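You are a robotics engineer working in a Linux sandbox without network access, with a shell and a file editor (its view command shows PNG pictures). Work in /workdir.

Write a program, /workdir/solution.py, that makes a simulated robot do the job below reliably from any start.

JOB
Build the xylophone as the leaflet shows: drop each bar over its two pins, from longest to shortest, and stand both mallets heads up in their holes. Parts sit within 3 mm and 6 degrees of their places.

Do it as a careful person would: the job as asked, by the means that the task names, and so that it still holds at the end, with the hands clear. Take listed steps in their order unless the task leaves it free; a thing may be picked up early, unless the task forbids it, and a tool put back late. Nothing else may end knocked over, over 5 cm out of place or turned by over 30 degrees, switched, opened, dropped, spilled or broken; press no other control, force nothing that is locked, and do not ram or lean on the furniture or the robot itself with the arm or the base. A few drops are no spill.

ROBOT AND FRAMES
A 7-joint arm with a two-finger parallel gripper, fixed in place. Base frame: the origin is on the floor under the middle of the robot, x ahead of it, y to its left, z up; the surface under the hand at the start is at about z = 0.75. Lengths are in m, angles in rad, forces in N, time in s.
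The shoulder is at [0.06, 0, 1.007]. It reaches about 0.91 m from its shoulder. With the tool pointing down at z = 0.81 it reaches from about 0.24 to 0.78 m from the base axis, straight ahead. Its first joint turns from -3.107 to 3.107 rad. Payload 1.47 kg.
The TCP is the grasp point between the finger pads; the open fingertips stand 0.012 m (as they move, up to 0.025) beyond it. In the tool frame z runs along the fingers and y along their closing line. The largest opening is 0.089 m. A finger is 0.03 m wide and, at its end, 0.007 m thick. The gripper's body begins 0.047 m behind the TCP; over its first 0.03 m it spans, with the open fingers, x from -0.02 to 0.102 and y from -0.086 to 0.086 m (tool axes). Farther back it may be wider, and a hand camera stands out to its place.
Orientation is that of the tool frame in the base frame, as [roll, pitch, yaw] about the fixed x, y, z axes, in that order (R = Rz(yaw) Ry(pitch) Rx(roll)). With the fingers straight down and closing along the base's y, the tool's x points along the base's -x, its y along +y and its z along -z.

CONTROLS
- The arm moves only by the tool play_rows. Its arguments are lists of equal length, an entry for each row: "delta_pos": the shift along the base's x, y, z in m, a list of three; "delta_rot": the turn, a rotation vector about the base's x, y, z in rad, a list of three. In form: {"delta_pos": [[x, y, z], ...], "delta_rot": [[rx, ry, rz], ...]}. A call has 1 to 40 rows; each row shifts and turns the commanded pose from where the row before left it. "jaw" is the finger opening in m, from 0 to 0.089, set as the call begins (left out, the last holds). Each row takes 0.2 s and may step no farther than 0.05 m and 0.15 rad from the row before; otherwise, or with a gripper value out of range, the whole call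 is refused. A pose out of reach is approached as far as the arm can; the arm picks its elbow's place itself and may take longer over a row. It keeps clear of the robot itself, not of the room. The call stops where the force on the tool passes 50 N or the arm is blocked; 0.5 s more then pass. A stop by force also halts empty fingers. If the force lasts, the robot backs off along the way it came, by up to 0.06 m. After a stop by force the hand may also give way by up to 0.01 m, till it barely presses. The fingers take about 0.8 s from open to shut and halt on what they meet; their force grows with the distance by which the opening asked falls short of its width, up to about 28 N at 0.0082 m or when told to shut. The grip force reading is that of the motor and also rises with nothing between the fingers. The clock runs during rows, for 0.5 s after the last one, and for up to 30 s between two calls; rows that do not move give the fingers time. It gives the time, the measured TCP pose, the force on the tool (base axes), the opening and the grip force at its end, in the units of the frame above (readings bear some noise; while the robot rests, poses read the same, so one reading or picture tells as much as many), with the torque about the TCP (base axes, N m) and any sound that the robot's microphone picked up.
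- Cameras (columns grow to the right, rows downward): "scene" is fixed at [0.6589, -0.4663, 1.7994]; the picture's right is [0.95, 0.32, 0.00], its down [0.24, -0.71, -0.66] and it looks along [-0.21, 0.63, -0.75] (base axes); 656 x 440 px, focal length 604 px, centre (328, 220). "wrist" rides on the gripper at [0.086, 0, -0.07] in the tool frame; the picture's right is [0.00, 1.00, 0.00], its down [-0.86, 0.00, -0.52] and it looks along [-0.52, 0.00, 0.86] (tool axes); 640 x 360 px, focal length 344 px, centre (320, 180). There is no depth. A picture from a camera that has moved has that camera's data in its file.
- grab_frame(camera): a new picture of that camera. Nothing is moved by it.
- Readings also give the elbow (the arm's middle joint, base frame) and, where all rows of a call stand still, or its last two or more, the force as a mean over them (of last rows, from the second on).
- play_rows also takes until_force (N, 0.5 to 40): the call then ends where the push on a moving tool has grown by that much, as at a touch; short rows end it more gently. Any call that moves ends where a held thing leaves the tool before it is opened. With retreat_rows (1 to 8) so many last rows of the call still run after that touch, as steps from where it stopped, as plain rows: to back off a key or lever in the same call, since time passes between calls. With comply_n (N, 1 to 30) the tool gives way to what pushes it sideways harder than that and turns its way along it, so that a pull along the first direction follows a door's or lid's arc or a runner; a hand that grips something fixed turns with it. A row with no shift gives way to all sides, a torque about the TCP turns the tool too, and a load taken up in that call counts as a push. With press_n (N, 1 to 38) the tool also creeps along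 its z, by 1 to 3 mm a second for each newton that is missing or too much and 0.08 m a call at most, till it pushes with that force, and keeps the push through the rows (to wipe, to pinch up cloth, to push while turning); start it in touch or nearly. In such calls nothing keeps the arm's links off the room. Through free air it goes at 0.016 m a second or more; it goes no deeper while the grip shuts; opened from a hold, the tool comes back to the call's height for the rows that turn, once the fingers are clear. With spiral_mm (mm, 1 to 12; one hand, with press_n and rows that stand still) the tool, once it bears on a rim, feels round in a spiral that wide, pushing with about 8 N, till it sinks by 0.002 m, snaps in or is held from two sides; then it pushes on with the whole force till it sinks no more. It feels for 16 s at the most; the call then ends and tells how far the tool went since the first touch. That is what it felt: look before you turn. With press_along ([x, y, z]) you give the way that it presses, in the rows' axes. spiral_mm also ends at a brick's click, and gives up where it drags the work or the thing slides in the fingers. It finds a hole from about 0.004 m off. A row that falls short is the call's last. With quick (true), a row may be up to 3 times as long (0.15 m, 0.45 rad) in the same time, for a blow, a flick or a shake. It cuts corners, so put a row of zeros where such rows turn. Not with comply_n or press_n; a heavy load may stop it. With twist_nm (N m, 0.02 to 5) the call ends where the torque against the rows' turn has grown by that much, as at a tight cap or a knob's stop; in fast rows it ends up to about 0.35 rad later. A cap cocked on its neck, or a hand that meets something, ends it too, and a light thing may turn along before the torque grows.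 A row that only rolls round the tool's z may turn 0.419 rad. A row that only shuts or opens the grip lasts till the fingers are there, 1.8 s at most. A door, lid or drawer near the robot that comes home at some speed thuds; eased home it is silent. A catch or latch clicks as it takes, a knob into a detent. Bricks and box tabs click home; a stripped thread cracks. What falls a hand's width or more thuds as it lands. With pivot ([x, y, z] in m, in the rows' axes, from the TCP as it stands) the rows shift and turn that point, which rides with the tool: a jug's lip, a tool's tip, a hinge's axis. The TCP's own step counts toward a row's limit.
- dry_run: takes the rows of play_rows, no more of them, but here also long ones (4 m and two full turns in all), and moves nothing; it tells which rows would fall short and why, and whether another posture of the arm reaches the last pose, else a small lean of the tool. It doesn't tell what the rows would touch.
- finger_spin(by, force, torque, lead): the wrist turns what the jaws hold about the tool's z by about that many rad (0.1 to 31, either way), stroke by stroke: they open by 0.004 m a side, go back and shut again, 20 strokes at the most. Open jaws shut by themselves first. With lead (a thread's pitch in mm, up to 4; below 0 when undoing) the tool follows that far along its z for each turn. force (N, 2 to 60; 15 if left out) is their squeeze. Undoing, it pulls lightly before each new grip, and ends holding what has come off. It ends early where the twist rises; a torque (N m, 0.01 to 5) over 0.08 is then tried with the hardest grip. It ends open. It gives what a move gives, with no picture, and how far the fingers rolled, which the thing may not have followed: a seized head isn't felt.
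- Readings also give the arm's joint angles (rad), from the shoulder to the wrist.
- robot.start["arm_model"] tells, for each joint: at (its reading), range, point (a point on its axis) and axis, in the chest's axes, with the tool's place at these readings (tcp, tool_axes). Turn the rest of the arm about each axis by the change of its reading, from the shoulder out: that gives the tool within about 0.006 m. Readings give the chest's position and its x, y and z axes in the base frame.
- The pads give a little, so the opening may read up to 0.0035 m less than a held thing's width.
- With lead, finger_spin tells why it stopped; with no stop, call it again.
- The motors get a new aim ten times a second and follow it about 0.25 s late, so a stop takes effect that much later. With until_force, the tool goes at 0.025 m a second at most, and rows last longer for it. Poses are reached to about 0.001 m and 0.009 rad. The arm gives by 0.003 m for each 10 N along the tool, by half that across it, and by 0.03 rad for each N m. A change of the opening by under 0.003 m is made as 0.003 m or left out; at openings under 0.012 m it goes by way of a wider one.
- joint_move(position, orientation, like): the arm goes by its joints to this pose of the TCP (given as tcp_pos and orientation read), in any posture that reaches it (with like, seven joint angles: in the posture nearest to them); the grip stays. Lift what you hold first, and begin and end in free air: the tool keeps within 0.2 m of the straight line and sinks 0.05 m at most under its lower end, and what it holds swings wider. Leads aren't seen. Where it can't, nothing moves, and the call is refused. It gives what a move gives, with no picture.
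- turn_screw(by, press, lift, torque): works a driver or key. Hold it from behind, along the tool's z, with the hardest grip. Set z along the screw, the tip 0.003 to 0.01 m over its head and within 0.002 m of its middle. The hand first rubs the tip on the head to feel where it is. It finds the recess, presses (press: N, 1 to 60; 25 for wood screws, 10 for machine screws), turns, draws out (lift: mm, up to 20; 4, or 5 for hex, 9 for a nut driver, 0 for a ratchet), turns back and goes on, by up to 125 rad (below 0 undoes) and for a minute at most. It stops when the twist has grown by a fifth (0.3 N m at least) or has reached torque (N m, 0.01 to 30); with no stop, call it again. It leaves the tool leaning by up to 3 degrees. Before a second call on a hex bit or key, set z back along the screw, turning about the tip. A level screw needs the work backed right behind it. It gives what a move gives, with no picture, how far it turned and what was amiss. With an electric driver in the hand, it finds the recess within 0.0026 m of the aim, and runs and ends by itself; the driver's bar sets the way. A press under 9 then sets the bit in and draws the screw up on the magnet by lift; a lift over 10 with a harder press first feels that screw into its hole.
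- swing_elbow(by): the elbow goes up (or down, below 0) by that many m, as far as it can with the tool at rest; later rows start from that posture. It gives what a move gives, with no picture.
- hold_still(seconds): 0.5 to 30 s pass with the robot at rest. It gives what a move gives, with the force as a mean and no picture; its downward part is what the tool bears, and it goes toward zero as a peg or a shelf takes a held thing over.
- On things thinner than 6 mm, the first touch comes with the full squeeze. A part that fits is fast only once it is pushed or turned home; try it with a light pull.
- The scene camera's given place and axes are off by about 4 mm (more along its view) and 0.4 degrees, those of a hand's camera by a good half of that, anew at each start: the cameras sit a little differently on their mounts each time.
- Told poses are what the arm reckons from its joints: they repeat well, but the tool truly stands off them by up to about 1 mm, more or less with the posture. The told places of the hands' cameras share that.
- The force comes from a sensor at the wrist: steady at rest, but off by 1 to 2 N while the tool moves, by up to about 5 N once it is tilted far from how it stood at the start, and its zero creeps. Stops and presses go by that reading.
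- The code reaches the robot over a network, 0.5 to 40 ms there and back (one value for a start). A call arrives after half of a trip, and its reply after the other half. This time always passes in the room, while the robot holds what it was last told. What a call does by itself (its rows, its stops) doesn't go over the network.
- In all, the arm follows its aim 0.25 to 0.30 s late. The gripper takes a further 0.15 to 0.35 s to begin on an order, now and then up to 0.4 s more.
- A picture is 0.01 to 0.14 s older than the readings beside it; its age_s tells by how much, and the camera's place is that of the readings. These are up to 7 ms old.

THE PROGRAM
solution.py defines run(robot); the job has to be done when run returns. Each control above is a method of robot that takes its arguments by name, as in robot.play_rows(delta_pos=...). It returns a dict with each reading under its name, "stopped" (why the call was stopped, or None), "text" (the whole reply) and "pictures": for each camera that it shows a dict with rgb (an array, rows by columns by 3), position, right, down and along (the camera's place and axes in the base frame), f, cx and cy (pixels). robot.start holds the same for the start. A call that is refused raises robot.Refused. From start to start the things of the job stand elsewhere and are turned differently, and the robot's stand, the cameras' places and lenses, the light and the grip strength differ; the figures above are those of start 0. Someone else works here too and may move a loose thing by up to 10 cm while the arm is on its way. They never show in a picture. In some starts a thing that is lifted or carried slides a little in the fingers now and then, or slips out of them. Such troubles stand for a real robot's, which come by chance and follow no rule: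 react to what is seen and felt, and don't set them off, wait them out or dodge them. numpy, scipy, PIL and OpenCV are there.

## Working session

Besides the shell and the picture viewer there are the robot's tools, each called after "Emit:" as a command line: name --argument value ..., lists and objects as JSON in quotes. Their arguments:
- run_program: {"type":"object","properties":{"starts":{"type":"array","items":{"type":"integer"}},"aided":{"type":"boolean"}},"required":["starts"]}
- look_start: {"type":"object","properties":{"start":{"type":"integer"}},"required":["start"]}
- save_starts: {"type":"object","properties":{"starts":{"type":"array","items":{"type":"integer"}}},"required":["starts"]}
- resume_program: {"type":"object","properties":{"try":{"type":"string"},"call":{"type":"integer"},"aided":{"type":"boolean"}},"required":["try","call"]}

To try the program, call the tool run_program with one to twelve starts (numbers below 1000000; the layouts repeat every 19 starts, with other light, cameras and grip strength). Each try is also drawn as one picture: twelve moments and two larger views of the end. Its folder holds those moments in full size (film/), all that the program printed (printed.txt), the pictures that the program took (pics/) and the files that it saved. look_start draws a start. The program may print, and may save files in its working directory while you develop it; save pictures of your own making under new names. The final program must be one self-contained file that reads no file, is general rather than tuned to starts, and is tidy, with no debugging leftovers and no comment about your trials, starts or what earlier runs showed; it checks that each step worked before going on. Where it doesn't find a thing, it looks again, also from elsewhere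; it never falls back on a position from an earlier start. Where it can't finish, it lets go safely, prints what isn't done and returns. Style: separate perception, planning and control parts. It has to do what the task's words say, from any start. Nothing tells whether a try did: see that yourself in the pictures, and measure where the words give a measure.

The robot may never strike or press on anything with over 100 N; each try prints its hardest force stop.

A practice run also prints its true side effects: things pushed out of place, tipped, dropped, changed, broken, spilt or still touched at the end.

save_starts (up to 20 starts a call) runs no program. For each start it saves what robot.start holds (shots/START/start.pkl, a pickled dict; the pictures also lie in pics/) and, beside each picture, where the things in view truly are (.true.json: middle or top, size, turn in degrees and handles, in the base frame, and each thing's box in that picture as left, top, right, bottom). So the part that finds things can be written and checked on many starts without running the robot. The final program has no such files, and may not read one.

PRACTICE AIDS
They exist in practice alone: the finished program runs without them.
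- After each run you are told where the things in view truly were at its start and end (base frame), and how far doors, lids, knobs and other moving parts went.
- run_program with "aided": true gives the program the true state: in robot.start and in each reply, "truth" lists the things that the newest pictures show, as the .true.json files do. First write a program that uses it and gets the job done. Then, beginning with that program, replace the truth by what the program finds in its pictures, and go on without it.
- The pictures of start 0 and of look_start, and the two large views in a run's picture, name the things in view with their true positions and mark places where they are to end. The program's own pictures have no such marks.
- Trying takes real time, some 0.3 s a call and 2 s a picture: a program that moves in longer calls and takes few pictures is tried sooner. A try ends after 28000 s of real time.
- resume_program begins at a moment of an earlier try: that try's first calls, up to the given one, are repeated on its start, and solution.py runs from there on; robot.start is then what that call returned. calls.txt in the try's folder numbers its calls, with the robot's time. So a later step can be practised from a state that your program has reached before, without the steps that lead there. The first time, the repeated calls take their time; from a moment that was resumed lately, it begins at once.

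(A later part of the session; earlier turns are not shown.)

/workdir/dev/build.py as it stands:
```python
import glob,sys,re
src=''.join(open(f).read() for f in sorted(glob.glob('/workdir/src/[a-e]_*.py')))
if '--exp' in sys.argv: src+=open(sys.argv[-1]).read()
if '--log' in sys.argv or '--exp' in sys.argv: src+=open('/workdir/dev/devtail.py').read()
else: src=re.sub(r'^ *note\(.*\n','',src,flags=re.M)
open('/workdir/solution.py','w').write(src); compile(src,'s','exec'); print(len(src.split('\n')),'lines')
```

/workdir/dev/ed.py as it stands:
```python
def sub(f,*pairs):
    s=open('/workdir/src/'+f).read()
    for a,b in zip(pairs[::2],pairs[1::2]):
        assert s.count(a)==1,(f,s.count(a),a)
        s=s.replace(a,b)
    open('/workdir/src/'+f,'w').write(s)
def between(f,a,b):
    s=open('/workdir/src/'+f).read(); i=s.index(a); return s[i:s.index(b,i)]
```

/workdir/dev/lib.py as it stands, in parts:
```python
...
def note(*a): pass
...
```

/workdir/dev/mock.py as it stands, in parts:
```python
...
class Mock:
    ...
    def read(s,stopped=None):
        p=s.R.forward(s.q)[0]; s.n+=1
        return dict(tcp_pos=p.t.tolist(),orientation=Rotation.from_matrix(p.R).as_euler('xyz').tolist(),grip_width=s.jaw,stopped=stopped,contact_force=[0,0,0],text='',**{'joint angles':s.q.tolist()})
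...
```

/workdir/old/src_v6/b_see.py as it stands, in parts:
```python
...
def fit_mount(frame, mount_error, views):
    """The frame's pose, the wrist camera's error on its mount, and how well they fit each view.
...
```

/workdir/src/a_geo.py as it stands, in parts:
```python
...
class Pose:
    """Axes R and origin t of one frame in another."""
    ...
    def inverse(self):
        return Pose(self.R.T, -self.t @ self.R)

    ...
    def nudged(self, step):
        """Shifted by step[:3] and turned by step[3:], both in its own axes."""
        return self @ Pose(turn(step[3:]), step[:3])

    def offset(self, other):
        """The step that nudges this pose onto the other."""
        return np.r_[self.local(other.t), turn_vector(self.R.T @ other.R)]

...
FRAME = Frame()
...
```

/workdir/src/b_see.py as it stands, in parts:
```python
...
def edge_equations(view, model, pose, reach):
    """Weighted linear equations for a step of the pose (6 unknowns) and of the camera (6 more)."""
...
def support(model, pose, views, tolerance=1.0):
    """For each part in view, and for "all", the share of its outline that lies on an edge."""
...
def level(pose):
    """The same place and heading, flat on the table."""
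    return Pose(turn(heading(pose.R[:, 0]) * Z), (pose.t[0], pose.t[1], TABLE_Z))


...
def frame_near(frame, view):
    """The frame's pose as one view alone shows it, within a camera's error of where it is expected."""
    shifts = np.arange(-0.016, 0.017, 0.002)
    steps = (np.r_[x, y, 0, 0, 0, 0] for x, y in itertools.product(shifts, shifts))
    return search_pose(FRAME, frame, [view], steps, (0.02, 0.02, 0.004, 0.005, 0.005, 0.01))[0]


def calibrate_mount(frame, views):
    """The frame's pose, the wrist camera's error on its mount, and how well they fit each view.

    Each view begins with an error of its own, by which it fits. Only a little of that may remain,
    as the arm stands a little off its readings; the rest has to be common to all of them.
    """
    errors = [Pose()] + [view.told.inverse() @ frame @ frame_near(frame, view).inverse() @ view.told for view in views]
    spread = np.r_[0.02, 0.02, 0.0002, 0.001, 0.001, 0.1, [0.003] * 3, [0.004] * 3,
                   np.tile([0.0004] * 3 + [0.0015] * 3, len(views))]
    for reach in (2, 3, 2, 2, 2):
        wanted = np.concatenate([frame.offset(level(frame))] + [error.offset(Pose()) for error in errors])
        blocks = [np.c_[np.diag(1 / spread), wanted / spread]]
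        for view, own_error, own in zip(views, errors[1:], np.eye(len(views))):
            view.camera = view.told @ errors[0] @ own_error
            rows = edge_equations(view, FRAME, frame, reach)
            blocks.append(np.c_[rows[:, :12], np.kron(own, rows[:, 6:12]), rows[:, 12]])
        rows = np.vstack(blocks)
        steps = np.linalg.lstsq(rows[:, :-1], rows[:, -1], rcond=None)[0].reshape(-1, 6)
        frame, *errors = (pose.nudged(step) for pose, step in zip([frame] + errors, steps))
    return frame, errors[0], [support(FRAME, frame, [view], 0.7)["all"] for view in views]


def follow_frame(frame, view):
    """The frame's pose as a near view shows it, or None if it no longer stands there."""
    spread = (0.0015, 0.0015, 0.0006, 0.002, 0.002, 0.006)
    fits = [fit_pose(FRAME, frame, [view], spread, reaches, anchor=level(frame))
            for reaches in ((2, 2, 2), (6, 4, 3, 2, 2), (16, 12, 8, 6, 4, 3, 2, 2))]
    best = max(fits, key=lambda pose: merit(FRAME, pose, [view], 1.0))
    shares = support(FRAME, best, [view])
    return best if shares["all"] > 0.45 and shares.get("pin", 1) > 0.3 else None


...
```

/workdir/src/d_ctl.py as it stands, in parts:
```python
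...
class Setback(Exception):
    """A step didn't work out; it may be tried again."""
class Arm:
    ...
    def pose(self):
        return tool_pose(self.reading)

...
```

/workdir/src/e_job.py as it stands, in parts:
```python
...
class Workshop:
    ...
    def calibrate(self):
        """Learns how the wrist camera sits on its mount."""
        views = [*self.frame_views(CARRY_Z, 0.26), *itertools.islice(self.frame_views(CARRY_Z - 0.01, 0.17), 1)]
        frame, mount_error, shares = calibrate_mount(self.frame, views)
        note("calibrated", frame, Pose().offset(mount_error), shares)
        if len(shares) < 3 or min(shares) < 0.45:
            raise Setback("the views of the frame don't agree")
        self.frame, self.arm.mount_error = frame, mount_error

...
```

```bash
cd /workdir && python3 - <<'E'
exec(open('/workdir/dev/ed.py').read())
old=between('b_see.py','def calibrate_mount(','def follow_frame(')
new='''def fit_mount(frame, errors, views):
    """The frame's pose, the wrist camera's error on its mount, and how well they fit each view.

    The first of the errors is the mount's. The others are each view's own, of which a little
    may remain, as the arm stands a little off its readings.
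    """
    for reach, slack in ((8, 0.1), (6, 0.1), (4, 0.1), (3, 0.5), (2, 1), (2, 1), (2, 1)):
        spread = np.r_[0.02, 0.02, 0.0002, 0.001, 0.001, 0.1, [0.003] * 3, [0.004] * 3,
                       slack * np.tile([0.0004] * 3 + [0.0015] * 3, len(views))]
        wanted = np.concatenate([frame.offset(level(frame))] + [error.offset(Pose()) for error in errors])
        blocks = [np.c_[np.diag(1 / spread), wanted / spread]]
        for view, own_error, own in zip(views, errors[1:], np.eye(len(views))):
            view.camera = view.told @ errors[0] @ own_error
            rows = edge_equations(view, FRAME, frame, reach)
            blocks.append(np.c_[rows[:, :12], np.kron(own, rows[:, 6:12]), rows[:, 12]])
        rows = np.vstack(blocks)
        steps = np.linalg.lstsq(rows[:, :-1], rows[:, -1], rcond=None)[0].reshape(-1, 6)
        frame, *errors = (pose.nudged(step) for pose, step in zip([frame] + errors, steps))
    return frame, errors[0], [support(FRAME, frame, [view], 0.7)["all"] for view in views]


def calibrate_mount(frame, views):
    """The best fit: the first begins with each view fitted alone, the others by jumps from the best so far."""
    own_errors = [view.told.inverse() @ frame @ frame_near(frame, view).inverse() @ view.told for view in views]
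    best = fit_mount(frame, [Pose()] + own_errors, views)
    for jump in np.random.default_rng(0).normal(size=(16, 6)) * (0.001, 0.001, 0.003, 0.002, 0.002, 0.002):
        fit = fit_mount(best[0], [best[1].nudged(jump)] + [Pose()] * len(views), views)
        best = max(best, fit, key=lambda candidate: sum(candidate[2]))
    return best


'''
sub('b_see.py',old,new)
sub('e_job.py','''        frame, mount_error, shares = calibrate_mount(self.frame, views)
        note("calibrated", frame, Pose().offset(mount_error), shares)
        if len(shares) < 3 or min(shares) < 0.45:
''','''        if len(views) < 3:
            raise Setback("the frame can't be seen from enough sides")
        frame, mount_error, shares = calibrate_mount(self.frame, views)
        note("calibrated", frame, Pose().offset(mount_error), shares)
        if sorted(shares)[-3] < 0.5:
''')
E
sed -n '/def frame_near/,/def fit_mount/p' src/b_see.py; sed -n '/def calibrate(self)/,/def track_frame/p' src/e_job.py; grep -n "slip" runs/020_start20024/printed.txt runs/020_start20010/printed.txt; ls runs/020_start20024/film
```

```text
def frame_near(frame, view):
    """The frame's pose as one view alone shows it, within a camera's error of where it is expected."""
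    shifts = np.arange(-0.016, 0.017, 0.002)
    steps = (np.r_[x, y, 0, 0, 0, 0] for x, y in itertools.product(shifts, shifts))
    return search_pose(FRAME, frame, [view], steps, (0.02, 0.02, 0.004, 0.005, 0.005, 0.01))[0]


def fit_mount(frame, errors, views):
    def calibrate(self):
        """Learns how the wrist camera sits on its mount."""
        views = [*self.frame_views(CARRY_Z, 0.26), *itertools.islice(self.frame_views(CARRY_Z - 0.01, 0.17), 1)]
        if len(views) < 3:
            raise Setback("the frame can't be seen from enough sides")
        frame, mount_error, shares = calibrate_mount(self.frame, views)
        note("calibrated", frame, Pose().offset(mount_error), shares)
        if sorted(shares)[-3] < 0.5:
            raise Setback("the views of the frame don't agree")
        self.frame, self.arm.mount_error = frame, mount_error

    def track_frame(self, view, hidden=()):
runs/020_start20024/printed.txt:10:orange bar: it slipped out of the fingers
runs/020_start20024/printed.txt:11:orange bar: it slipped out of the fingers
runs/020_start20010/printed.txt:9:pink bar: it slipped out of the fingers
00_0s.png
01_31s.png
02_71s.png
03_108s.png
04_166s.png
05_239s.png
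06_314s.png
07_435s.png
08_571s.png
09_660s.png
10_739s.png
11_852s.png
```

```bash
cd /workdir && python3 dev/build.py --log
```

```text
2082 lines
```

Emit:
run_program --starts '[20024,20010,20007,20008,20009,20013,20014,20015,20019,20020,20021,20022]'

```text
start 20024: the program ran to its end; ended at 563 s after 354 calls; force stops 0; side effects: none; picture: runs/021_start20024/film.png
truly, at the start (base frame, m): xylophone frame middle [0.495, 0.436, 0.782], turned -51.0 degrees; red bar middle [0.277, 0.64, 0.771], turned -45.0 degrees; orange bar middle [0.703, 0.212, 0.771], turned -45.0 degrees; yellow bar middle [0.202, 0.715, 0.771], turned -45.0 degrees; green bar middle [0.831, 0.147, 0.77], turned 105.0 degrees; teal bar middle [0.314, 0.602, 0.771], turned -45.0 degrees; blue bar middle [0.665, 0.249, 0.771], turned -45.0 degrees; purple bar middle [0.239, 0.677, 0.771], turned -45.0 degrees; pink bar middle [0.741, 0.174, 0.771], turned -45.0 degrees; mallet middle [0.169, 0.574, 0.774], turned 45.0 degrees; mallet middle [0.634, 0.108, 0.774], turned 45.0 degrees
truly, at the end (base frame, m): xylophone frame middle [0.495, 0.436, 0.782], turned -51.0 degrees; red bar middle [0.395, 0.561, 0.801], turned -50.0 degrees; orange bar middle [0.419, 0.529, 0.801], turned -51.0 degrees; yellow bar middle [0.444, 0.499, 0.801], turned -51.0 degrees; green bar middle [0.47, 0.467, 0.801], turned 130.0 degrees; teal bar middle [0.495, 0.437, 0.801], turned -51.0 degrees; blue bar middle [0.52, 0.405, 0.801], turned -50.0 degrees; purple bar middle [0.545, 0.373, 0.801], turned -51.0 degrees; pink bar middle [0.571, 0.342, 0.801], turned -51.0 degrees; mallet middle [0.584, 0.285, 0.847], turned -130.0 degrees; mallet middle [0.624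, 0.317, 0.847], turned -99.0 degrees; bar board middle [0.702, 0.173, 0.762], turned -45.0 degrees; red plug middle [0.914, 0.162, 0.757], turned 135.0 degrees
The xylophone is built.

start 20010: the program ran to its end; ended at 653 s after 380 calls; force stops 0; side effects: none; picture: runs/021_start20010/film.png
truly, at the start (base frame, m): xylophone frame middle [0.055, 0.46, 0.782], turned 88.0 degrees; red bar middle [-0.252, 0.451, 0.771], turned -2.0 degrees; orange bar middle [0.336, 0.437, 0.771], turned 15.0 degrees; yellow bar middle [-0.358, 0.455, 0.771], turned -2.0 degrees; green bar middle [0.438, 0.464, 0.771], turned 15.0 degrees; teal bar middle [-0.199, 0.449, 0.771], turned -2.0 degrees; blue bar middle [0.284, 0.423, 0.771], turned 15.0 degrees; purple bar middle [-0.305, 0.453, 0.771], turned -2.0 degrees; pink bar middle [0.387, 0.45, 0.771], turned 15.0 degrees; mallet middle [-0.286, 0.33, 0.774], turned 88.0 degrees; mallet middle [0.39, 0.324, 0.774], turned 105.0 degrees; bar board middle [0.369, 0.416, 0.762], turned 15.0 degrees
truly, at the end (base frame, m): xylophone frame middle [0.055, 0.46, 0.782], turned 88.0 degrees; red bar middle [0.049, 0.3, 0.801], turned 88.0 degrees; orange bar middle [0.05, 0.34, 0.801], turned 87.0 degrees; yellow bar middle [0.052, 0.38, 0.801], turned 87.0 degrees; green bar middle [0.054, 0.42, 0.801], turned 88.0 degrees; teal bar middle [0.055, 0.46, 0.801], turned 87.0 degrees; blue bar middle [0.057, 0.5, 0.801], turned 87.0 degrees; purple bar middle [0.059, 0.541, 0.801], turned 87.0 degrees; pink bar middle [0.06, 0.579, 0.801], turned 88.0 degrees; mallet middle [0.089, 0.633, 0.847], turned -51.0 degrees; mallet middle [0.037, 0.635, 0.847], turned -31.0 degrees; xylophone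 leaflet middle [0.1, 0.856, 0.883], turned -1.0 degrees; bar board middle [0.369, 0.416, 0.762], turned 15.0 degrees
The xylophone is built.

start 20007: the program ran to its end; ended at 531 s after 335 calls; force stops 0; side effects: none; picture: runs/021_start20007/film.png
truly, at the start (base frame, m): xylophone frame middle [0.311, 0.376, 0.782], turned -72.0 degrees; red bar middle [0.151, 0.646, 0.771], turned -49.0 degrees; orange bar middle [0.569, 0.206, 0.771], turned -45.0 degrees; yellow bar middle [0.081, 0.726, 0.771], turned -49.0 degrees; green bar middle [0.644, 0.131, 0.771], turned -45.0 degrees; teal bar middle [0.186, 0.606, 0.771], turned -49.0 degrees; blue bar middle [0.532, 0.244, 0.771], turned -45.0 degrees; purple bar middle [0.116, 0.686, 0.771], turned -49.0 degrees; pink bar middle [0.606, 0.169, 0.771], turned -45.0 degrees; mallet middle [0.039, 0.587, 0.774], turned 41.0 degrees; mallet middle [0.499, 0.103, 0.774], turned 45.0 degrees
truly, at the end (base frame, m): xylophone frame middle [0.311, 0.376, 0.782], turned -72.0 degrees; red bar middle [0.262, 0.529, 0.801], turned -71.0 degrees; orange bar middle [0.275, 0.49, 0.801], turned -72.0 degrees; yellow bar middle [0.287, 0.452, 0.801], turned -73.0 degrees; green bar middle [0.299, 0.413, 0.801], turned -72.0 degrees; teal bar middle [0.311, 0.376, 0.801], turned -72.0 degrees; blue bar middle [0.324, 0.338, 0.801], turned -73.0 degrees; purple bar middle [0.336, 0.299, 0.801], turned -72.0 degrees; pink bar middle [0.348, 0.261, 0.801], turned -72.0 degrees; mallet middle [0.34, 0.203, 0.847], turned 170.0 degrees; mallet middle [0.389, 0.219, 0.847], turned -90.0 degrees; bar board middle [0.568, 0.168, 0.762], turned -45.0 degrees
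truly, parts that move: synthesizer speed knob turns from 0 (shut) to 270 (open) degrees: 135 at the start, 135 to 135 on the way, 135 at the end
The xylophone is built.

start 20008: the program ran to its end; ended at 546 s after 346 calls; force stops 0; side effects: none; picture: runs/021_start20008/film.png
truly, at the start (base frame, m): xylophone frame middle [0.372, 0.37, 0.782], turned -57.0 degrees; red bar middle [0.171, 0.604, 0.771], turned -45.0 degrees; orange bar middle [0.604, 0.171, 0.771], turned -45.0 degrees; yellow bar middle [0.096, 0.679, 0.771], turned -45.0 degrees; green bar middle [0.754, 0.133, 0.764], turned -12.0 degrees; teal bar middle [0.208, 0.567, 0.771], turned -45.0 degrees; blue bar middle [0.567, 0.208, 0.771], turned -45.0 degrees; purple bar middle [0.133, 0.642, 0.771], turned -45.0 degrees; pink bar middle [0.642, 0.133, 0.771], turned -45.0 degrees; mallet middle [0.063, 0.539, 0.774], turned 45.0 degrees; mallet middle [0.534, 0.068, 0.774], turned 45.0 degrees
truly, at the end (base frame, m): xylophone frame middle [0.372, 0.37, 0.782], turned -56.0 degrees; red bar middle [0.283, 0.502, 0.801], turned -57.0 degrees; orange bar middle [0.306, 0.469, 0.801], turned -56.0 degrees; yellow bar middle [0.328, 0.436, 0.801], turned -57.0 degrees; green bar middle [0.35, 0.403, 0.801], turned -57.0 degrees; teal bar middle [0.372, 0.37, 0.801], turned -56.0 degrees; blue bar middle [0.395, 0.336, 0.801], turned -57.0 degrees; purple bar middle [0.416, 0.303, 0.801], turned -57.0 degrees; pink bar middle [0.438, 0.27, 0.801], turned -57.0 degrees; mallet middle [0.447, 0.211, 0.847], turned -135.0 degrees; mallet middle [0.49, 0.239, 0.847], turned -95.0 degrees; bar board middle [0.603, 0.132, 0.762], turned -45.0 degrees
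truly, parts that move: synthesizer tune knob turns from 0 (shut) to 270 (open) degrees: 135 at the start, 135 to 135 on the way, 135 at the end
The xylophone is built.

start 20009: the program ran to its end; ended at 586 s after 372 calls; force stops 0; side effects: none; picture: runs/021_start20009/film.png
truly, at the start (base frame, m): xylophone frame middle [0.381, 0.32, 0.782], turned -68.0 degrees; red bar middle [0.171, 0.534, 0.771], turned -45.0 degrees; orange bar middle [0.614, 0.115, 0.771], turned -48.0 degrees; yellow bar middle [0.096, 0.608, 0.771], turned -45.0 degrees; green bar middle [0.729, 0.04, 0.767], turned -26.0 degrees; teal bar middle [0.208, 0.496, 0.771], turned -45.0 degrees; blue bar middle [0.579, 0.155, 0.771], turned -48.0 degrees; purple bar middle [0.133, 0.571, 0.771], turned -45.0 degrees; pink bar middle [0.649, 0.075, 0.771], turned -48.0 degrees; mallet middle [0.063, 0.468, 0.774], turned 45.0 degrees; mallet middle [0.538, 0.016, 0.774], turned 42.0 degrees; bar board middle [0.61, 0.076, 0.762], turned -48.0 degrees
truly, at the end (base frame, m): xylophone frame middle [0.381, 0.32, 0.782], turned -68.0 degrees; red bar middle [0.32, 0.468, 0.801], turned -68.0 degrees; orange bar middle [0.336, 0.43, 0.801], turned -67.0 degrees; yellow bar middle [0.351, 0.394, 0.801], turned -67.0 degrees; green bar middle [0.366, 0.357, 0.801], turned -67.0 degrees; teal bar middle [0.38, 0.32, 0.801], turned -68.0 degrees; blue bar middle [0.395, 0.283, 0.801], turned -68.0 degrees; purple bar middle [0.412, 0.245, 0.801], turned -68.0 degrees; pink bar middle [0.426, 0.208, 0.801], turned -69.0 degrees; mallet middle [0.421, 0.148, 0.847], turned 163.0 degrees; mallet middle [0.47, 0.168, 0.847], turned -107.0 degrees; bar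 board middle [0.611, 0.076, 0.762], turned -48.0 degrees
green bar: it sits askew in the fingers
The xylophone is built.

start 20013: the program ran to its end; ended at 581 s after 363 calls; force stops 0; side effects: none; picture: runs/021_start20013/film.png
truly, at the start (base frame, m): xylophone frame middle [0.4, 0.344, 0.782], turned -42.0 degrees; red bar middle [0.241, 0.604, 0.771], turned -45.0 degrees; orange bar middle [0.675, 0.171, 0.771], turned -45.0 degrees; yellow bar middle [0.167, 0.679, 0.771], turned -45.0 degrees; green bar middle [0.75, 0.096, 0.771], turned -45.0 degrees; teal bar middle [0.279, 0.567, 0.771], turned -45.0 degrees; blue bar middle [0.649, 0.266, 0.763], turned -44.0 degrees; purple bar middle [0.204, 0.642, 0.771], turned -45.0 degrees; pink bar middle [0.712, 0.133, 0.771], turned -45.0 degrees; mallet middle [0.134, 0.539, 0.774], turned 45.0 degrees; mallet middle [0.605, 0.068, 0.774], turned 45.0 degrees
truly, at the end (base frame, m): xylophone frame middle [0.4, 0.344, 0.782], turned -42.0 degrees; red bar middle [0.281, 0.451, 0.801], turned -42.0 degrees; orange bar middle [0.31, 0.424, 0.801], turned -43.0 degrees; yellow bar middle [0.34, 0.398, 0.801], turned -43.0 degrees; green bar middle [0.37, 0.371, 0.801], turned -43.0 degrees; teal bar middle [0.399, 0.344, 0.801], turned -42.0 degrees; blue bar middle [0.429, 0.317, 0.801], turned -43.0 degrees; purple bar middle [0.458, 0.291, 0.801], turned -42.0 degrees; pink bar middle [0.489, 0.264, 0.801], turned -42.0 degrees; mallet middle [0.511, 0.209, 0.847], turned -131.0 degrees; mallet middle [0.546, 0.247, 0.847], turned -101.0 degrees; bar board middle [0.674, 0.132, 0.762], turned -45.0 degrees
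The xylophone is built.

start 20014: the program ran to its end; ended at 548 s after 345 calls; force stops 0; side effects: none; picture: runs/021_start20014/film.png
truly, at the start (base frame, m): xylophone frame middle [0.397, 0.382, 0.782], turned -121.0 degrees; red bar middle [0.133, 0.597, 0.771], turned -38.0 degrees; orange bar middle [0.564, 0.198, 0.771], turned -53.0 degrees; yellow bar middle [0.049, 0.662, 0.771], turned -38.0 degrees; green bar middle [0.628, 0.113, 0.771], turned -53.0 degrees; teal bar middle [0.229, 0.54, 0.765], turned -138.0 degrees; blue bar middle [0.532, 0.248, 0.771], turned -62.0 degrees; purple bar middle [0.091, 0.63, 0.771], turned -38.0 degrees; pink bar middle [0.596, 0.155, 0.771], turned -53.0 degrees; mallet middle [0.035, 0.518, 0.774], turned 52.0 degrees; mallet middle [0.481, 0.104, 0.774], turned 37.0 degrees; bar board middle [0.095, 0.591, 0.762], turned -38.0 degrees
truly, at the end (base frame, m): xylophone frame middle [0.397, 0.382, 0.782], turned -121.0 degrees; red bar middle [0.479, 0.519, 0.801], turned -122.0 degrees; orange bar middle [0.459, 0.484, 0.801], turned -121.0 degrees; yellow bar middle [0.438, 0.45, 0.801], turned -121.0 degrees; green bar middle [0.418, 0.417, 0.801], turned -121.0 degrees; teal bar middle [0.396, 0.382, 0.801], turned 59.0 degrees; blue bar middle [0.376, 0.348, 0.801], turned -121.0 degrees; purple bar middle [0.356, 0.314, 0.801], turned -121.0 degrees; pink bar middle [0.335, 0.28, 0.801], turned -121.0 degrees; mallet middle [0.284, 0.247, 0.847], turned 151.0 degrees; mallet middle [0.329, 0.22, 0.847], turned 150.0 degrees; bar board middle [0.557, 0.159, 0.762], turned -53.0 degrees
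The xylophone is built.

start 20015: the program ran to its end; ended at 576 s after 355 calls; force stops 0; side effects: none; picture: runs/021_start20015/film.png
truly, at the start (base frame, m): xylophone frame middle [0.45, 0.381, 0.782], turned -57.0 degrees; red bar middle [0.296, 0.655, 0.771], turned -45.0 degrees; orange bar middle [0.71, 0.206, 0.771], turned -45.0 degrees; yellow bar middle [0.221, 0.73, 0.771], turned -45.0 degrees; green bar middle [0.838, 0.134, 0.761], turned 129.0 degrees; teal bar middle [0.334, 0.618, 0.771], turned -45.0 degrees; blue bar middle [0.707, 0.283, 0.769], turned 131.0 degrees; purple bar middle [0.259, 0.693, 0.771], turned -45.0 degrees; pink bar middle [0.748, 0.169, 0.771], turned -45.0 degrees; mallet middle [0.189, 0.589, 0.774], turned 45.0 degrees; mallet middle [0.64, 0.103, 0.774], turned 45.0 degrees
truly, at the end (base frame, m): xylophone frame middle [0.45, 0.381, 0.782], turned -57.0 degrees; red bar middle [0.364, 0.516, 0.801], turned -58.0 degrees; orange bar middle [0.385, 0.483, 0.801], turned -57.0 degrees; yellow bar middle [0.406, 0.449, 0.801], turned -57.0 degrees; green bar middle [0.427, 0.415, 0.801], turned 123.0 degrees; teal bar middle [0.45, 0.381, 0.801], turned -58.0 degrees; blue bar middle [0.472, 0.347, 0.801], turned 123.0 degrees; purple bar middle [0.493, 0.315, 0.801], turned -57.0 degrees; pink bar middle [0.515, 0.28, 0.801], turned -57.0 degrees; mallet middle [0.522, 0.222, 0.847], turned -136.0 degrees; mallet middle [0.566, 0.25, 0.847], turned -106.0 degrees; bar board middle [0.708, 0.168, 0.762], turned -45.0 degrees
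The xylophone is built.

start 20019: the program ran to its end; ended at 332 s after 170 calls; force stops 0; side effects: none; picture: runs/021_start20019/film.png
truly, at the start (base frame, m): xylophone frame middle [0.336, 0.419, 0.782], turned -47.0 degrees; red bar middle [0.09, 0.593, 0.771], turned -43.0 degrees; orange bar middle [0.534, 0.171, 0.771], turned -45.0 degrees; yellow bar middle [0.013, 0.665, 0.771], turned -43.0 degrees; green bar middle [0.634, 0.074, 0.767], turned -13.0 degrees; teal bar middle [0.129, 0.556, 0.771], turned -43.0 degrees; blue bar middle [0.496, 0.208, 0.771], turned -45.0 degrees; purple bar middle [0.052, 0.629, 0.771], turned -43.0 degrees; pink bar middle [0.571, 0.133, 0.771], turned -45.0 degrees; mallet middle [-0.015, 0.524, 0.774], turned 47.0 degrees; mallet middle [0.464, 0.068, 0.774], turned 45.0 degrees; bar board middle [0.532, 0.132, 0.762], turned -45.0 degrees; red plug middle [0.744, 0.121, 0.757], turned 135.0 degrees; red plug middle [0.774, 0.091, 0.757], turned 135.0 degrees; green plug middle [0.803, 0.062, 0.757], turned 135.0 degrees
truly, at the end (base frame, m): xylophone frame middle [0.336, 0.419, 0.782], turned -47.0 degrees; red bar middle [0.226, 0.536, 0.801], turned -48.0 degrees; yellow bar middle [0.013, 0.665, 0.771], turned -43.0 degrees; teal bar middle [0.129, 0.556, 0.771], turned -43.0 degrees; purple bar middle [0.052, 0.629, 0.771], turned -43.0 degrees; mallet middle [-0.015, 0.524, 0.774], turned 47.0 degrees
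orange bar: it isn't to be seen
orange bar: it isn't to be seen
orange bar: it isn't to be seen
orange bar: it isn't to be seen
orange bar: it isn't to be seen
orange bar: it isn't to be seen
orange bar: it isn't to be seen
orange bar: it isn't to be seen
Not done: orange bar, yellow bar, green bar, teal bar, blue bar, purple bar, pink bar, mallet 1, mallet 2

start 20020: the program ran to its end; ended at 565 s after 351 calls; force stops 0; side effects: none; picture: runs/021_start20020/film.png
truly, at the start (base frame, m): xylophone frame middle [0.311, 0.467, 0.782], turned -158.0 degrees; red bar middle [0.114, 0.683, 0.771], turned -49.0 degrees; orange bar middle [0.534, 0.241, 0.771], turned -45.0 degrees; yellow bar middle [0.045, 0.763, 0.771], turned -49.0 degrees; green bar middle [0.66, 0.161, 0.756], turned -45.0 degrees; teal bar middle [0.148, 0.643, 0.771], turned -49.0 degrees; blue bar middle [0.558, 0.351, 0.764], turned -56.0 degrees; purple bar middle [0.079, 0.723, 0.771], turned -49.0 degrees; pink bar middle [0.571, 0.204, 0.771], turned -45.0 degrees; mallet middle [0.002, 0.625, 0.774], turned 41.0 degrees; mallet middle [0.464, 0.138, 0.774], turned 45.0 degrees; bar board middle [0.532, 0.203, 0.762], turned -45.0 degrees
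truly, at the end (base frame, m): xylophone frame middle [0.311, 0.467, 0.782], turned -158.0 degrees; red bar middle [0.459, 0.527, 0.801], turned 22.0 degrees; orange bar middle [0.423, 0.512, 0.801], turned 23.0 degrees; yellow bar middle [0.386, 0.497, 0.801], turned 22.0 degrees; green bar middle [0.348, 0.482, 0.801], turned 22.0 degrees; teal bar middle [0.312, 0.466, 0.801], turned 22.0 degrees; blue bar middle [0.274, 0.452, 0.801], turned 23.0 degrees; purple bar middle [0.237, 0.437, 0.801], turned 23.0 degrees; pink bar middle [0.2, 0.422, 0.801], turned 22.0 degrees; mallet middle [0.16, 0.378, 0.847], turned -76.0 degrees; mallet middle [0.14, 0.426, 0.847], turned -166.0 degrees
The xylophone is built.

start 20021: the program ran to its end; ended at 522 s after 334 calls; force stops 0; side effects: none; picture: runs/021_start20021/film.png
truly, at the start (base frame, m): xylophone frame middle [0.398, 0.396, 0.782], turned -49.0 degrees; red bar middle [0.181, 0.612, 0.771], turned -42.0 degrees; orange bar middle [0.607, 0.173, 0.771], turned -44.0 degrees; yellow bar middle [0.101, 0.683, 0.771], turned -42.0 degrees; green bar middle [0.706, 0.111, 0.771], turned 146.0 degrees; teal bar middle [0.22, 0.577, 0.771], turned -42.0 degrees; blue bar middle [0.569, 0.21, 0.771], turned -44.0 degrees; purple bar middle [0.141, 0.648, 0.771], turned -42.0 degrees; pink bar middle [0.645, 0.136, 0.771], turned -44.0 degrees; mallet middle [0.077, 0.541, 0.774], turned 48.0 degrees; mallet middle [0.539, 0.068, 0.774], turned 46.0 degrees; bar board middle [0.606, 0.134, 0.762], turned -44.0 degrees
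truly, at the end (base frame, m): xylophone frame middle [0.398, 0.396, 0.782], turned -49.0 degrees; red bar middle [0.292, 0.516, 0.801], turned -48.0 degrees; orange bar middle [0.318, 0.487, 0.801], turned -49.0 degrees; yellow bar middle [0.346, 0.456, 0.801], turned -49.0 degrees; green bar middle [0.372, 0.425, 0.801], turned 131.0 degrees; teal bar middle [0.398, 0.397, 0.801], turned -49.0 degrees; blue bar middle [0.425, 0.366, 0.801], turned -49.0 degrees; purple bar middle [0.451, 0.335, 0.801], turned -49.0 degrees; pink bar middle [0.477, 0.305, 0.801], turned -50.0 degrees; mallet middle [0.493, 0.248, 0.847], turned -128.0 degrees; mallet middle [0.532, 0.282, 0.847], turned -97.0 degrees; bar board middle [0.606, 0.134, 0.762], turned -44.0 degrees; red plug middle [0.815, 0.121, 0.757], turned 135.0 degrees
The xylophone is built.

start 20022: the program ran to its end; ended at 598 s after 372 calls; force stops 0; side effects: none; picture: runs/021_start20022/film.png
truly, at the start (base frame, m): xylophone frame middle [0.478, 0.352, 0.782], turned -44.0 degrees; red bar middle [0.241, 0.534, 0.771], turned -45.0 degrees; orange bar middle [0.693, 0.126, 0.771], turned -42.0 degrees; yellow bar middle [0.167, 0.608, 0.771], turned -45.0 degrees; green bar middle [0.796, 0.052, 0.77], turned -66.0 degrees; teal bar middle [0.279, 0.496, 0.771], turned -45.0 degrees; blue bar middle [0.654, 0.162, 0.771], turned -42.0 degrees; purple bar middle [0.204, 0.571, 0.771], turned -45.0 degrees; pink bar middle [0.732, 0.091, 0.771], turned -42.0 degrees; mallet middle [0.134, 0.468, 0.774], turned 45.0 degrees; mallet middle [0.628, 0.02, 0.774], turned 48.0 degrees; bar board middle [0.203, 0.532, 0.762], turned -45.0 degrees
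truly, at the end (base frame, m): xylophone frame middle [0.478, 0.352, 0.782], turned -44.0 degrees; red bar middle [0.363, 0.464, 0.801], turned -44.0 degrees; orange bar middle [0.392, 0.437, 0.801], turned -44.0 degrees; yellow bar middle [0.42, 0.408, 0.801], turned -44.0 degrees; green bar middle [0.449, 0.38, 0.801], turned -44.0 degrees; teal bar middle [0.477, 0.352, 0.801], turned -44.0 degrees; blue bar middle [0.506, 0.325, 0.801], turned -44.0 degrees; purple bar middle [0.535, 0.297, 0.801], turned -44.0 degrees; pink bar middle [0.564, 0.27, 0.801], turned -44.0 degrees; mallet middle [0.584, 0.212, 0.847], turned -133.0 degrees; mallet middle [0.62, 0.25, 0.847], turned -103.0 degrees; bar board middle [0.694, 0.088, 0.762], turned -42.0 degrees; red plug middle [0.886, 0.05, 0.757], turned 135.0 degrees
green bar: its place is out of reach
The xylophone is built.
```

```bash
cd /workdir; head -70 runs/021_start20019/notes.txt | cut -c1-220; cat dev/showlog.py; ls runs/021_start20019/pics/*.png | wc -l
```

```text
   #1/p1 frame mm[900.8, 476.7, 291.8] deg[14.0, 15.4, 23.1]
   #4/p2 frame mm[840.5, 361.9, 167.3] deg[12.1, 11.0, 8.7]
   #16/p6 calibrated [0.3350 0.4192 0.7500 yaw -46.9 pitch -0.0 roll -0.0] mm[0.6, 0.9, -1.1] deg[-0.0, 0.0, 0.0] [0.8655, 0.8401, 0.7464, 0.7535]
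finding the frame: done
   #26/p10 measure red bar [0.0903, 0.5933, 0.774] 1.0500 [0.0901 0.5932 0.7779 yaw -133.2 pitch 0.2 roll 2.1]
   #32/p12 measure red bar [0.0901, 0.5932, 0.7779] 0.8850 [0.0901 0.5932 0.7772 yaw -133.2 pitch 0.1 roll -1.2]
   #32/p12 grasp red bar [0.0901 0.5932 0.7772 yaw -133.2 pitch 0.1 roll -1.2] [46.7795, -0.1497, 0.0] 0.0400 [0.0847, 0.5874, 0.7913] 0.0110
   #35/p13 pre mm[-0.3, 0.3, 0.0] deg[0.0, 0.2, -0.1] all=1.00 end=1.00 hole=1.00 side=1.00
   #38/p13 gripped 0.0281 mm[0.0, -0.7, -0.0] deg[1.2, -0.0, 0.1]
   #39/p13 place [43.1427, -0.2415, 0.0011]
   #43/p14 held mm[-0.2, -0.4, -0.7] deg[-0.0, -0.1, -0.1] all=1.00 hole=1.00 side=1.00
   #43/p14 track mm[-0.2, 0.5, -0.1] deg[0.0, 0.0, 0.0] all=0.73 felt=0.70 pin=0.75 plate=0.78
   #44/p14 lowered [0.0004, 0.001, 0.0006] 0.0071 [0.2, -0.1, -0.4]
   #46/p15 down mm[0.2, -0.1, -0.0] deg[-0.0, 0.1, 0.1]
   #51/p16 track mm[-0.2, -0.2, 0.1] deg[-0.0, -0.0, -0.0] all=0.60 felt=0.60 pin=0.71 plate=0.50
   #51/p16 in place red bar mm[0.8, -0.3, 0.4] deg[0.0, -0.2, -0.9] all=0.98 end=1.00 hole=0.97 side=0.99
red bar: done
   #61/p20 measure orange bar [0.4725, 0.0749, 0.774] 1.0500 None
   #67/p22 measure orange bar [0.403, 0.3435, 0.774] 1.0500 None
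   #67/p22 outline BarOnEdge [0.3565 0.3516 0.7486 yaw 137.3 pitch -11.9 roll -75.6] all=0.83 end=0.90 side=0.82 False True
   #67/p22 outline Bar [0.3411 0.3375 0.7463 yaw 136.0 pitch -0.6 roll -80.3] all=0.94 end=0.75 hole=1.00 side=0.94 False True
   #67/p22 outline BarOnEdge [0.5384 0.2160 0.7484 yaw 130.8 pitch 60.7 roll -28.9] all=0.71 end=0.58 side=0.72 False False
   #67/p22 outline Bar [0.5366 0.2190 0.7663 yaw 129.8 pitch 59.0 roll -30.3] all=0.62 end=0.39 hole=0.80 side=0.58 False True
   #73/p24 measure orange bar [0.353, 0.0137, 0.774] 1.0500 None
   #82/p27 measure orange bar [0.3937, 0.359, 0.774] 1.0500 None
   #82/p27 outline BarOnEdge [0.3611 0.3424 0.7821 yaw 124.6 pitch 51.5 roll -37.1] all=0.84 end=0.83 side=0.84 False True
   #82/p27 outline Bar [0.3706 0.3660 0.8137 yaw 134.8 pitch 7.7 roll 41.1] all=0.55 end=0.29 hole=0.11 side=0.72 True True
   #82/p27 outline BarOnEdge [0.3148 0.4041 0.8597 yaw 136.7 pitch -4.0 roll -80.8] all=0.80 end=0.80 side=0.80 True True
   #82/p27 outline Bar [0.3137 0.3822 0.8197 yaw 109.5 pitch 67.4 roll -19.9] all=0.89 end=0.67 hole=0.99 side=0.88 False True
   #88/p29 measure orange bar [0.3958, 0.3567, 0.774] 1.0500 None
   #88/p29 outline BarOnEdge [0.3405 0.3698 0.8170 yaw 127.0 pitch 45.0 roll -43.7] all=0.83 end=0.75 side=0.84 False True
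   #88/p29 outline Bar [0.3476 0.3332 0.7563 yaw 135.7 pitch 2.6 roll -80.4] all=0.83 end=0.75 hole=0.62 side=0.91 False True
   #88/p29 outline BarOnEdge [0.3848 0.3082 0.7655 yaw 115.2 pitch 66.8 roll -16.3] all=0.89 end=0.75 side=0.90 False True
   #88/p29 outline Bar [0.4002 0.3130 0.8220 yaw 35.8 pitch 81.1 roll 1.5] all=0.76 end=0.58 hole=0.88 side=0.74 False True
   #94/p31 measure orange bar [0.265, -0.0503, 0.774] 1.0500 None
   #103/p34 measure orange bar [0.3646, 0.4498, 0.7772] 1.0500 None
   #103/p34 outline BarOnEdge [0.2893 0.4762 0.7708 yaw 129.0 pitch 22.4 roll -66.2] all=0.68 end=0.75 side=0.68 False True
   #103/p34 outline Bar [0.3047 0.4809 0.7767 yaw 129.7 pitch 13.9 roll -8.5] all=0.54 end=0.50 hole=0.00 side=0.73 True True
   #103/p34 elbow [0.534, -0.157, 0.311, 2.04, 0.117, 0.906, -0.178] [-0.9004, 0.4751, 1.9768, 2.0116, -0.5433, 1.0153, 0.2863]
   #112/p36 measure orange bar [0.0253, 0.4314, 0.7772] 1.0500 None
   #112/p36 outline BarOnEdge [-0.0795 0.4403 0.8256 yaw 134.7 pitch -0.0 roll -70.6] all=0.47 end=0.50 side=0.47 True True
   #112/p36 outline Bar [-0.0714 0.4287 0.8202 yaw 138.9 pitch -9.1 roll -68.1] all=0.36 end=0.25 hole=0.50 side=0.32 True True
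   #118/p38 measure orange bar [0.3301, 0.4572, 0.774] 1.0500 None
   #118/p38 outline BarOnEdge [0.2891 0.4734 0.7610 yaw 132.7 pitch 10.2 roll 78.1] all=0.41 end=0.50 side=0.41 True True
   #118/p38 outline Bar [0.2536 0.4406 0.7685 yaw 134.6 pitch 5.8 roll -30.0] all=0.62 end=0.50 hole=0.47 side=0.68 False True
   #118/p38 outline BarOnEdge [0.3426 0.3678 0.7632 yaw 136.3 pitch -2.0 roll -78.7] all=0.74 end=0.75 side=0.74 True True
   #118/p38 outline Bar [0.3279 0.3818 0.7625 yaw 136.1 pitch -0.6 roll -78.9] all=0.80 end=0.75 hole=1.00 side=0.74 True True
   #119/p39 elbow [-0.894, 0.51, 2.035, 2.058, -0.572, 1.021, 0.307] [0.9235, -0.1869, -0.0, 2.0867, 0.0499, 0.8955, -0.1387]
   #131/p42 measure orange bar [0.3808, -0.1303, 0.774] 1.0500 None
   #137/p44 measure orange bar [0.3365, -0.1017, 0.774] 1.0500 None
   #138/p44 elbow [0.201, -0.253, -0.621, 2.014, -0.152, 1.339, 0.131] [-0.4995, -0.1999, -0.0, 2.0152, 0.0001, 1.3268, 0.0005]
   #144/p45 elbow [-1.262, -0.206, -0.122, 2.023, -0.031, 1.321, 0.023] [2.9353, -0.8091, -0.0, 2.4425, 0.0935, 1.4735, -1.2185]
   #149/p45 refused
   #150/p45 elbow [1.272, -0.199, 0.113, 2.011, 0.024, 1.33, -0.019] [0.2693, 0.8634, 2.8406, 2.4403, -0.1474, 1.4831, -0.9325]
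   #153/p45 refused
   #153/p45 elbow [0.768, 0.314, 1.695, 1.721, 0.073, 1.517, -0.476] [2.9353, -0.8091, -0.0, 2.4425, 0.0935, 1.4735, -1.2185]
   #154/p45 refused
   #154/p45 elbow [0.768, 0.314, 1.695, 1.721, 0.073, 1.517, -0.476] [0.2693, 0.8634, 2.8406, 2.4403, -0.1474, 1.4831, -0.9325]
   #156/p45 refused
orange bar: it isn't to be seen
orange bar: it isn't to be seen
orange bar: it isn't to be seen
orange bar: it isn't to be seen
orange bar: it isn't to be seen
orange bar: it isn't to be seen
orange bar: it isn't to be seen
orange bar: it isn't to be seen
Not done: orange bar, yellow bar, green bar, teal bar, blue bar, purple bar, pink bar, mallet 1, mallet 2
import pickle,sys,glob
d=glob.glob(f'/workdir/runs/{sys.argv[1]}*')[0]
st,log=pickle.load(open(d+'/log.pkl','rb'))
import numpy as np
for i in range(int(sys.argv[2]),int(sys.argv[3])+1):
    n,kw,r=log[i-1]
    k={a:(np.round(np.sum(b,0),4).tolist(),len(b)) if a.startswith('delta') else b for a,b in kw.items()}
    print('#',i,n,k)
    print('    ',(r if isinstance(r,str) else ' | '.join(l for l in r['text'].split('\n') if not l.startswith(('chest','joints allow','elbow','torque','orient','joint ang'))))[:330])
61
```

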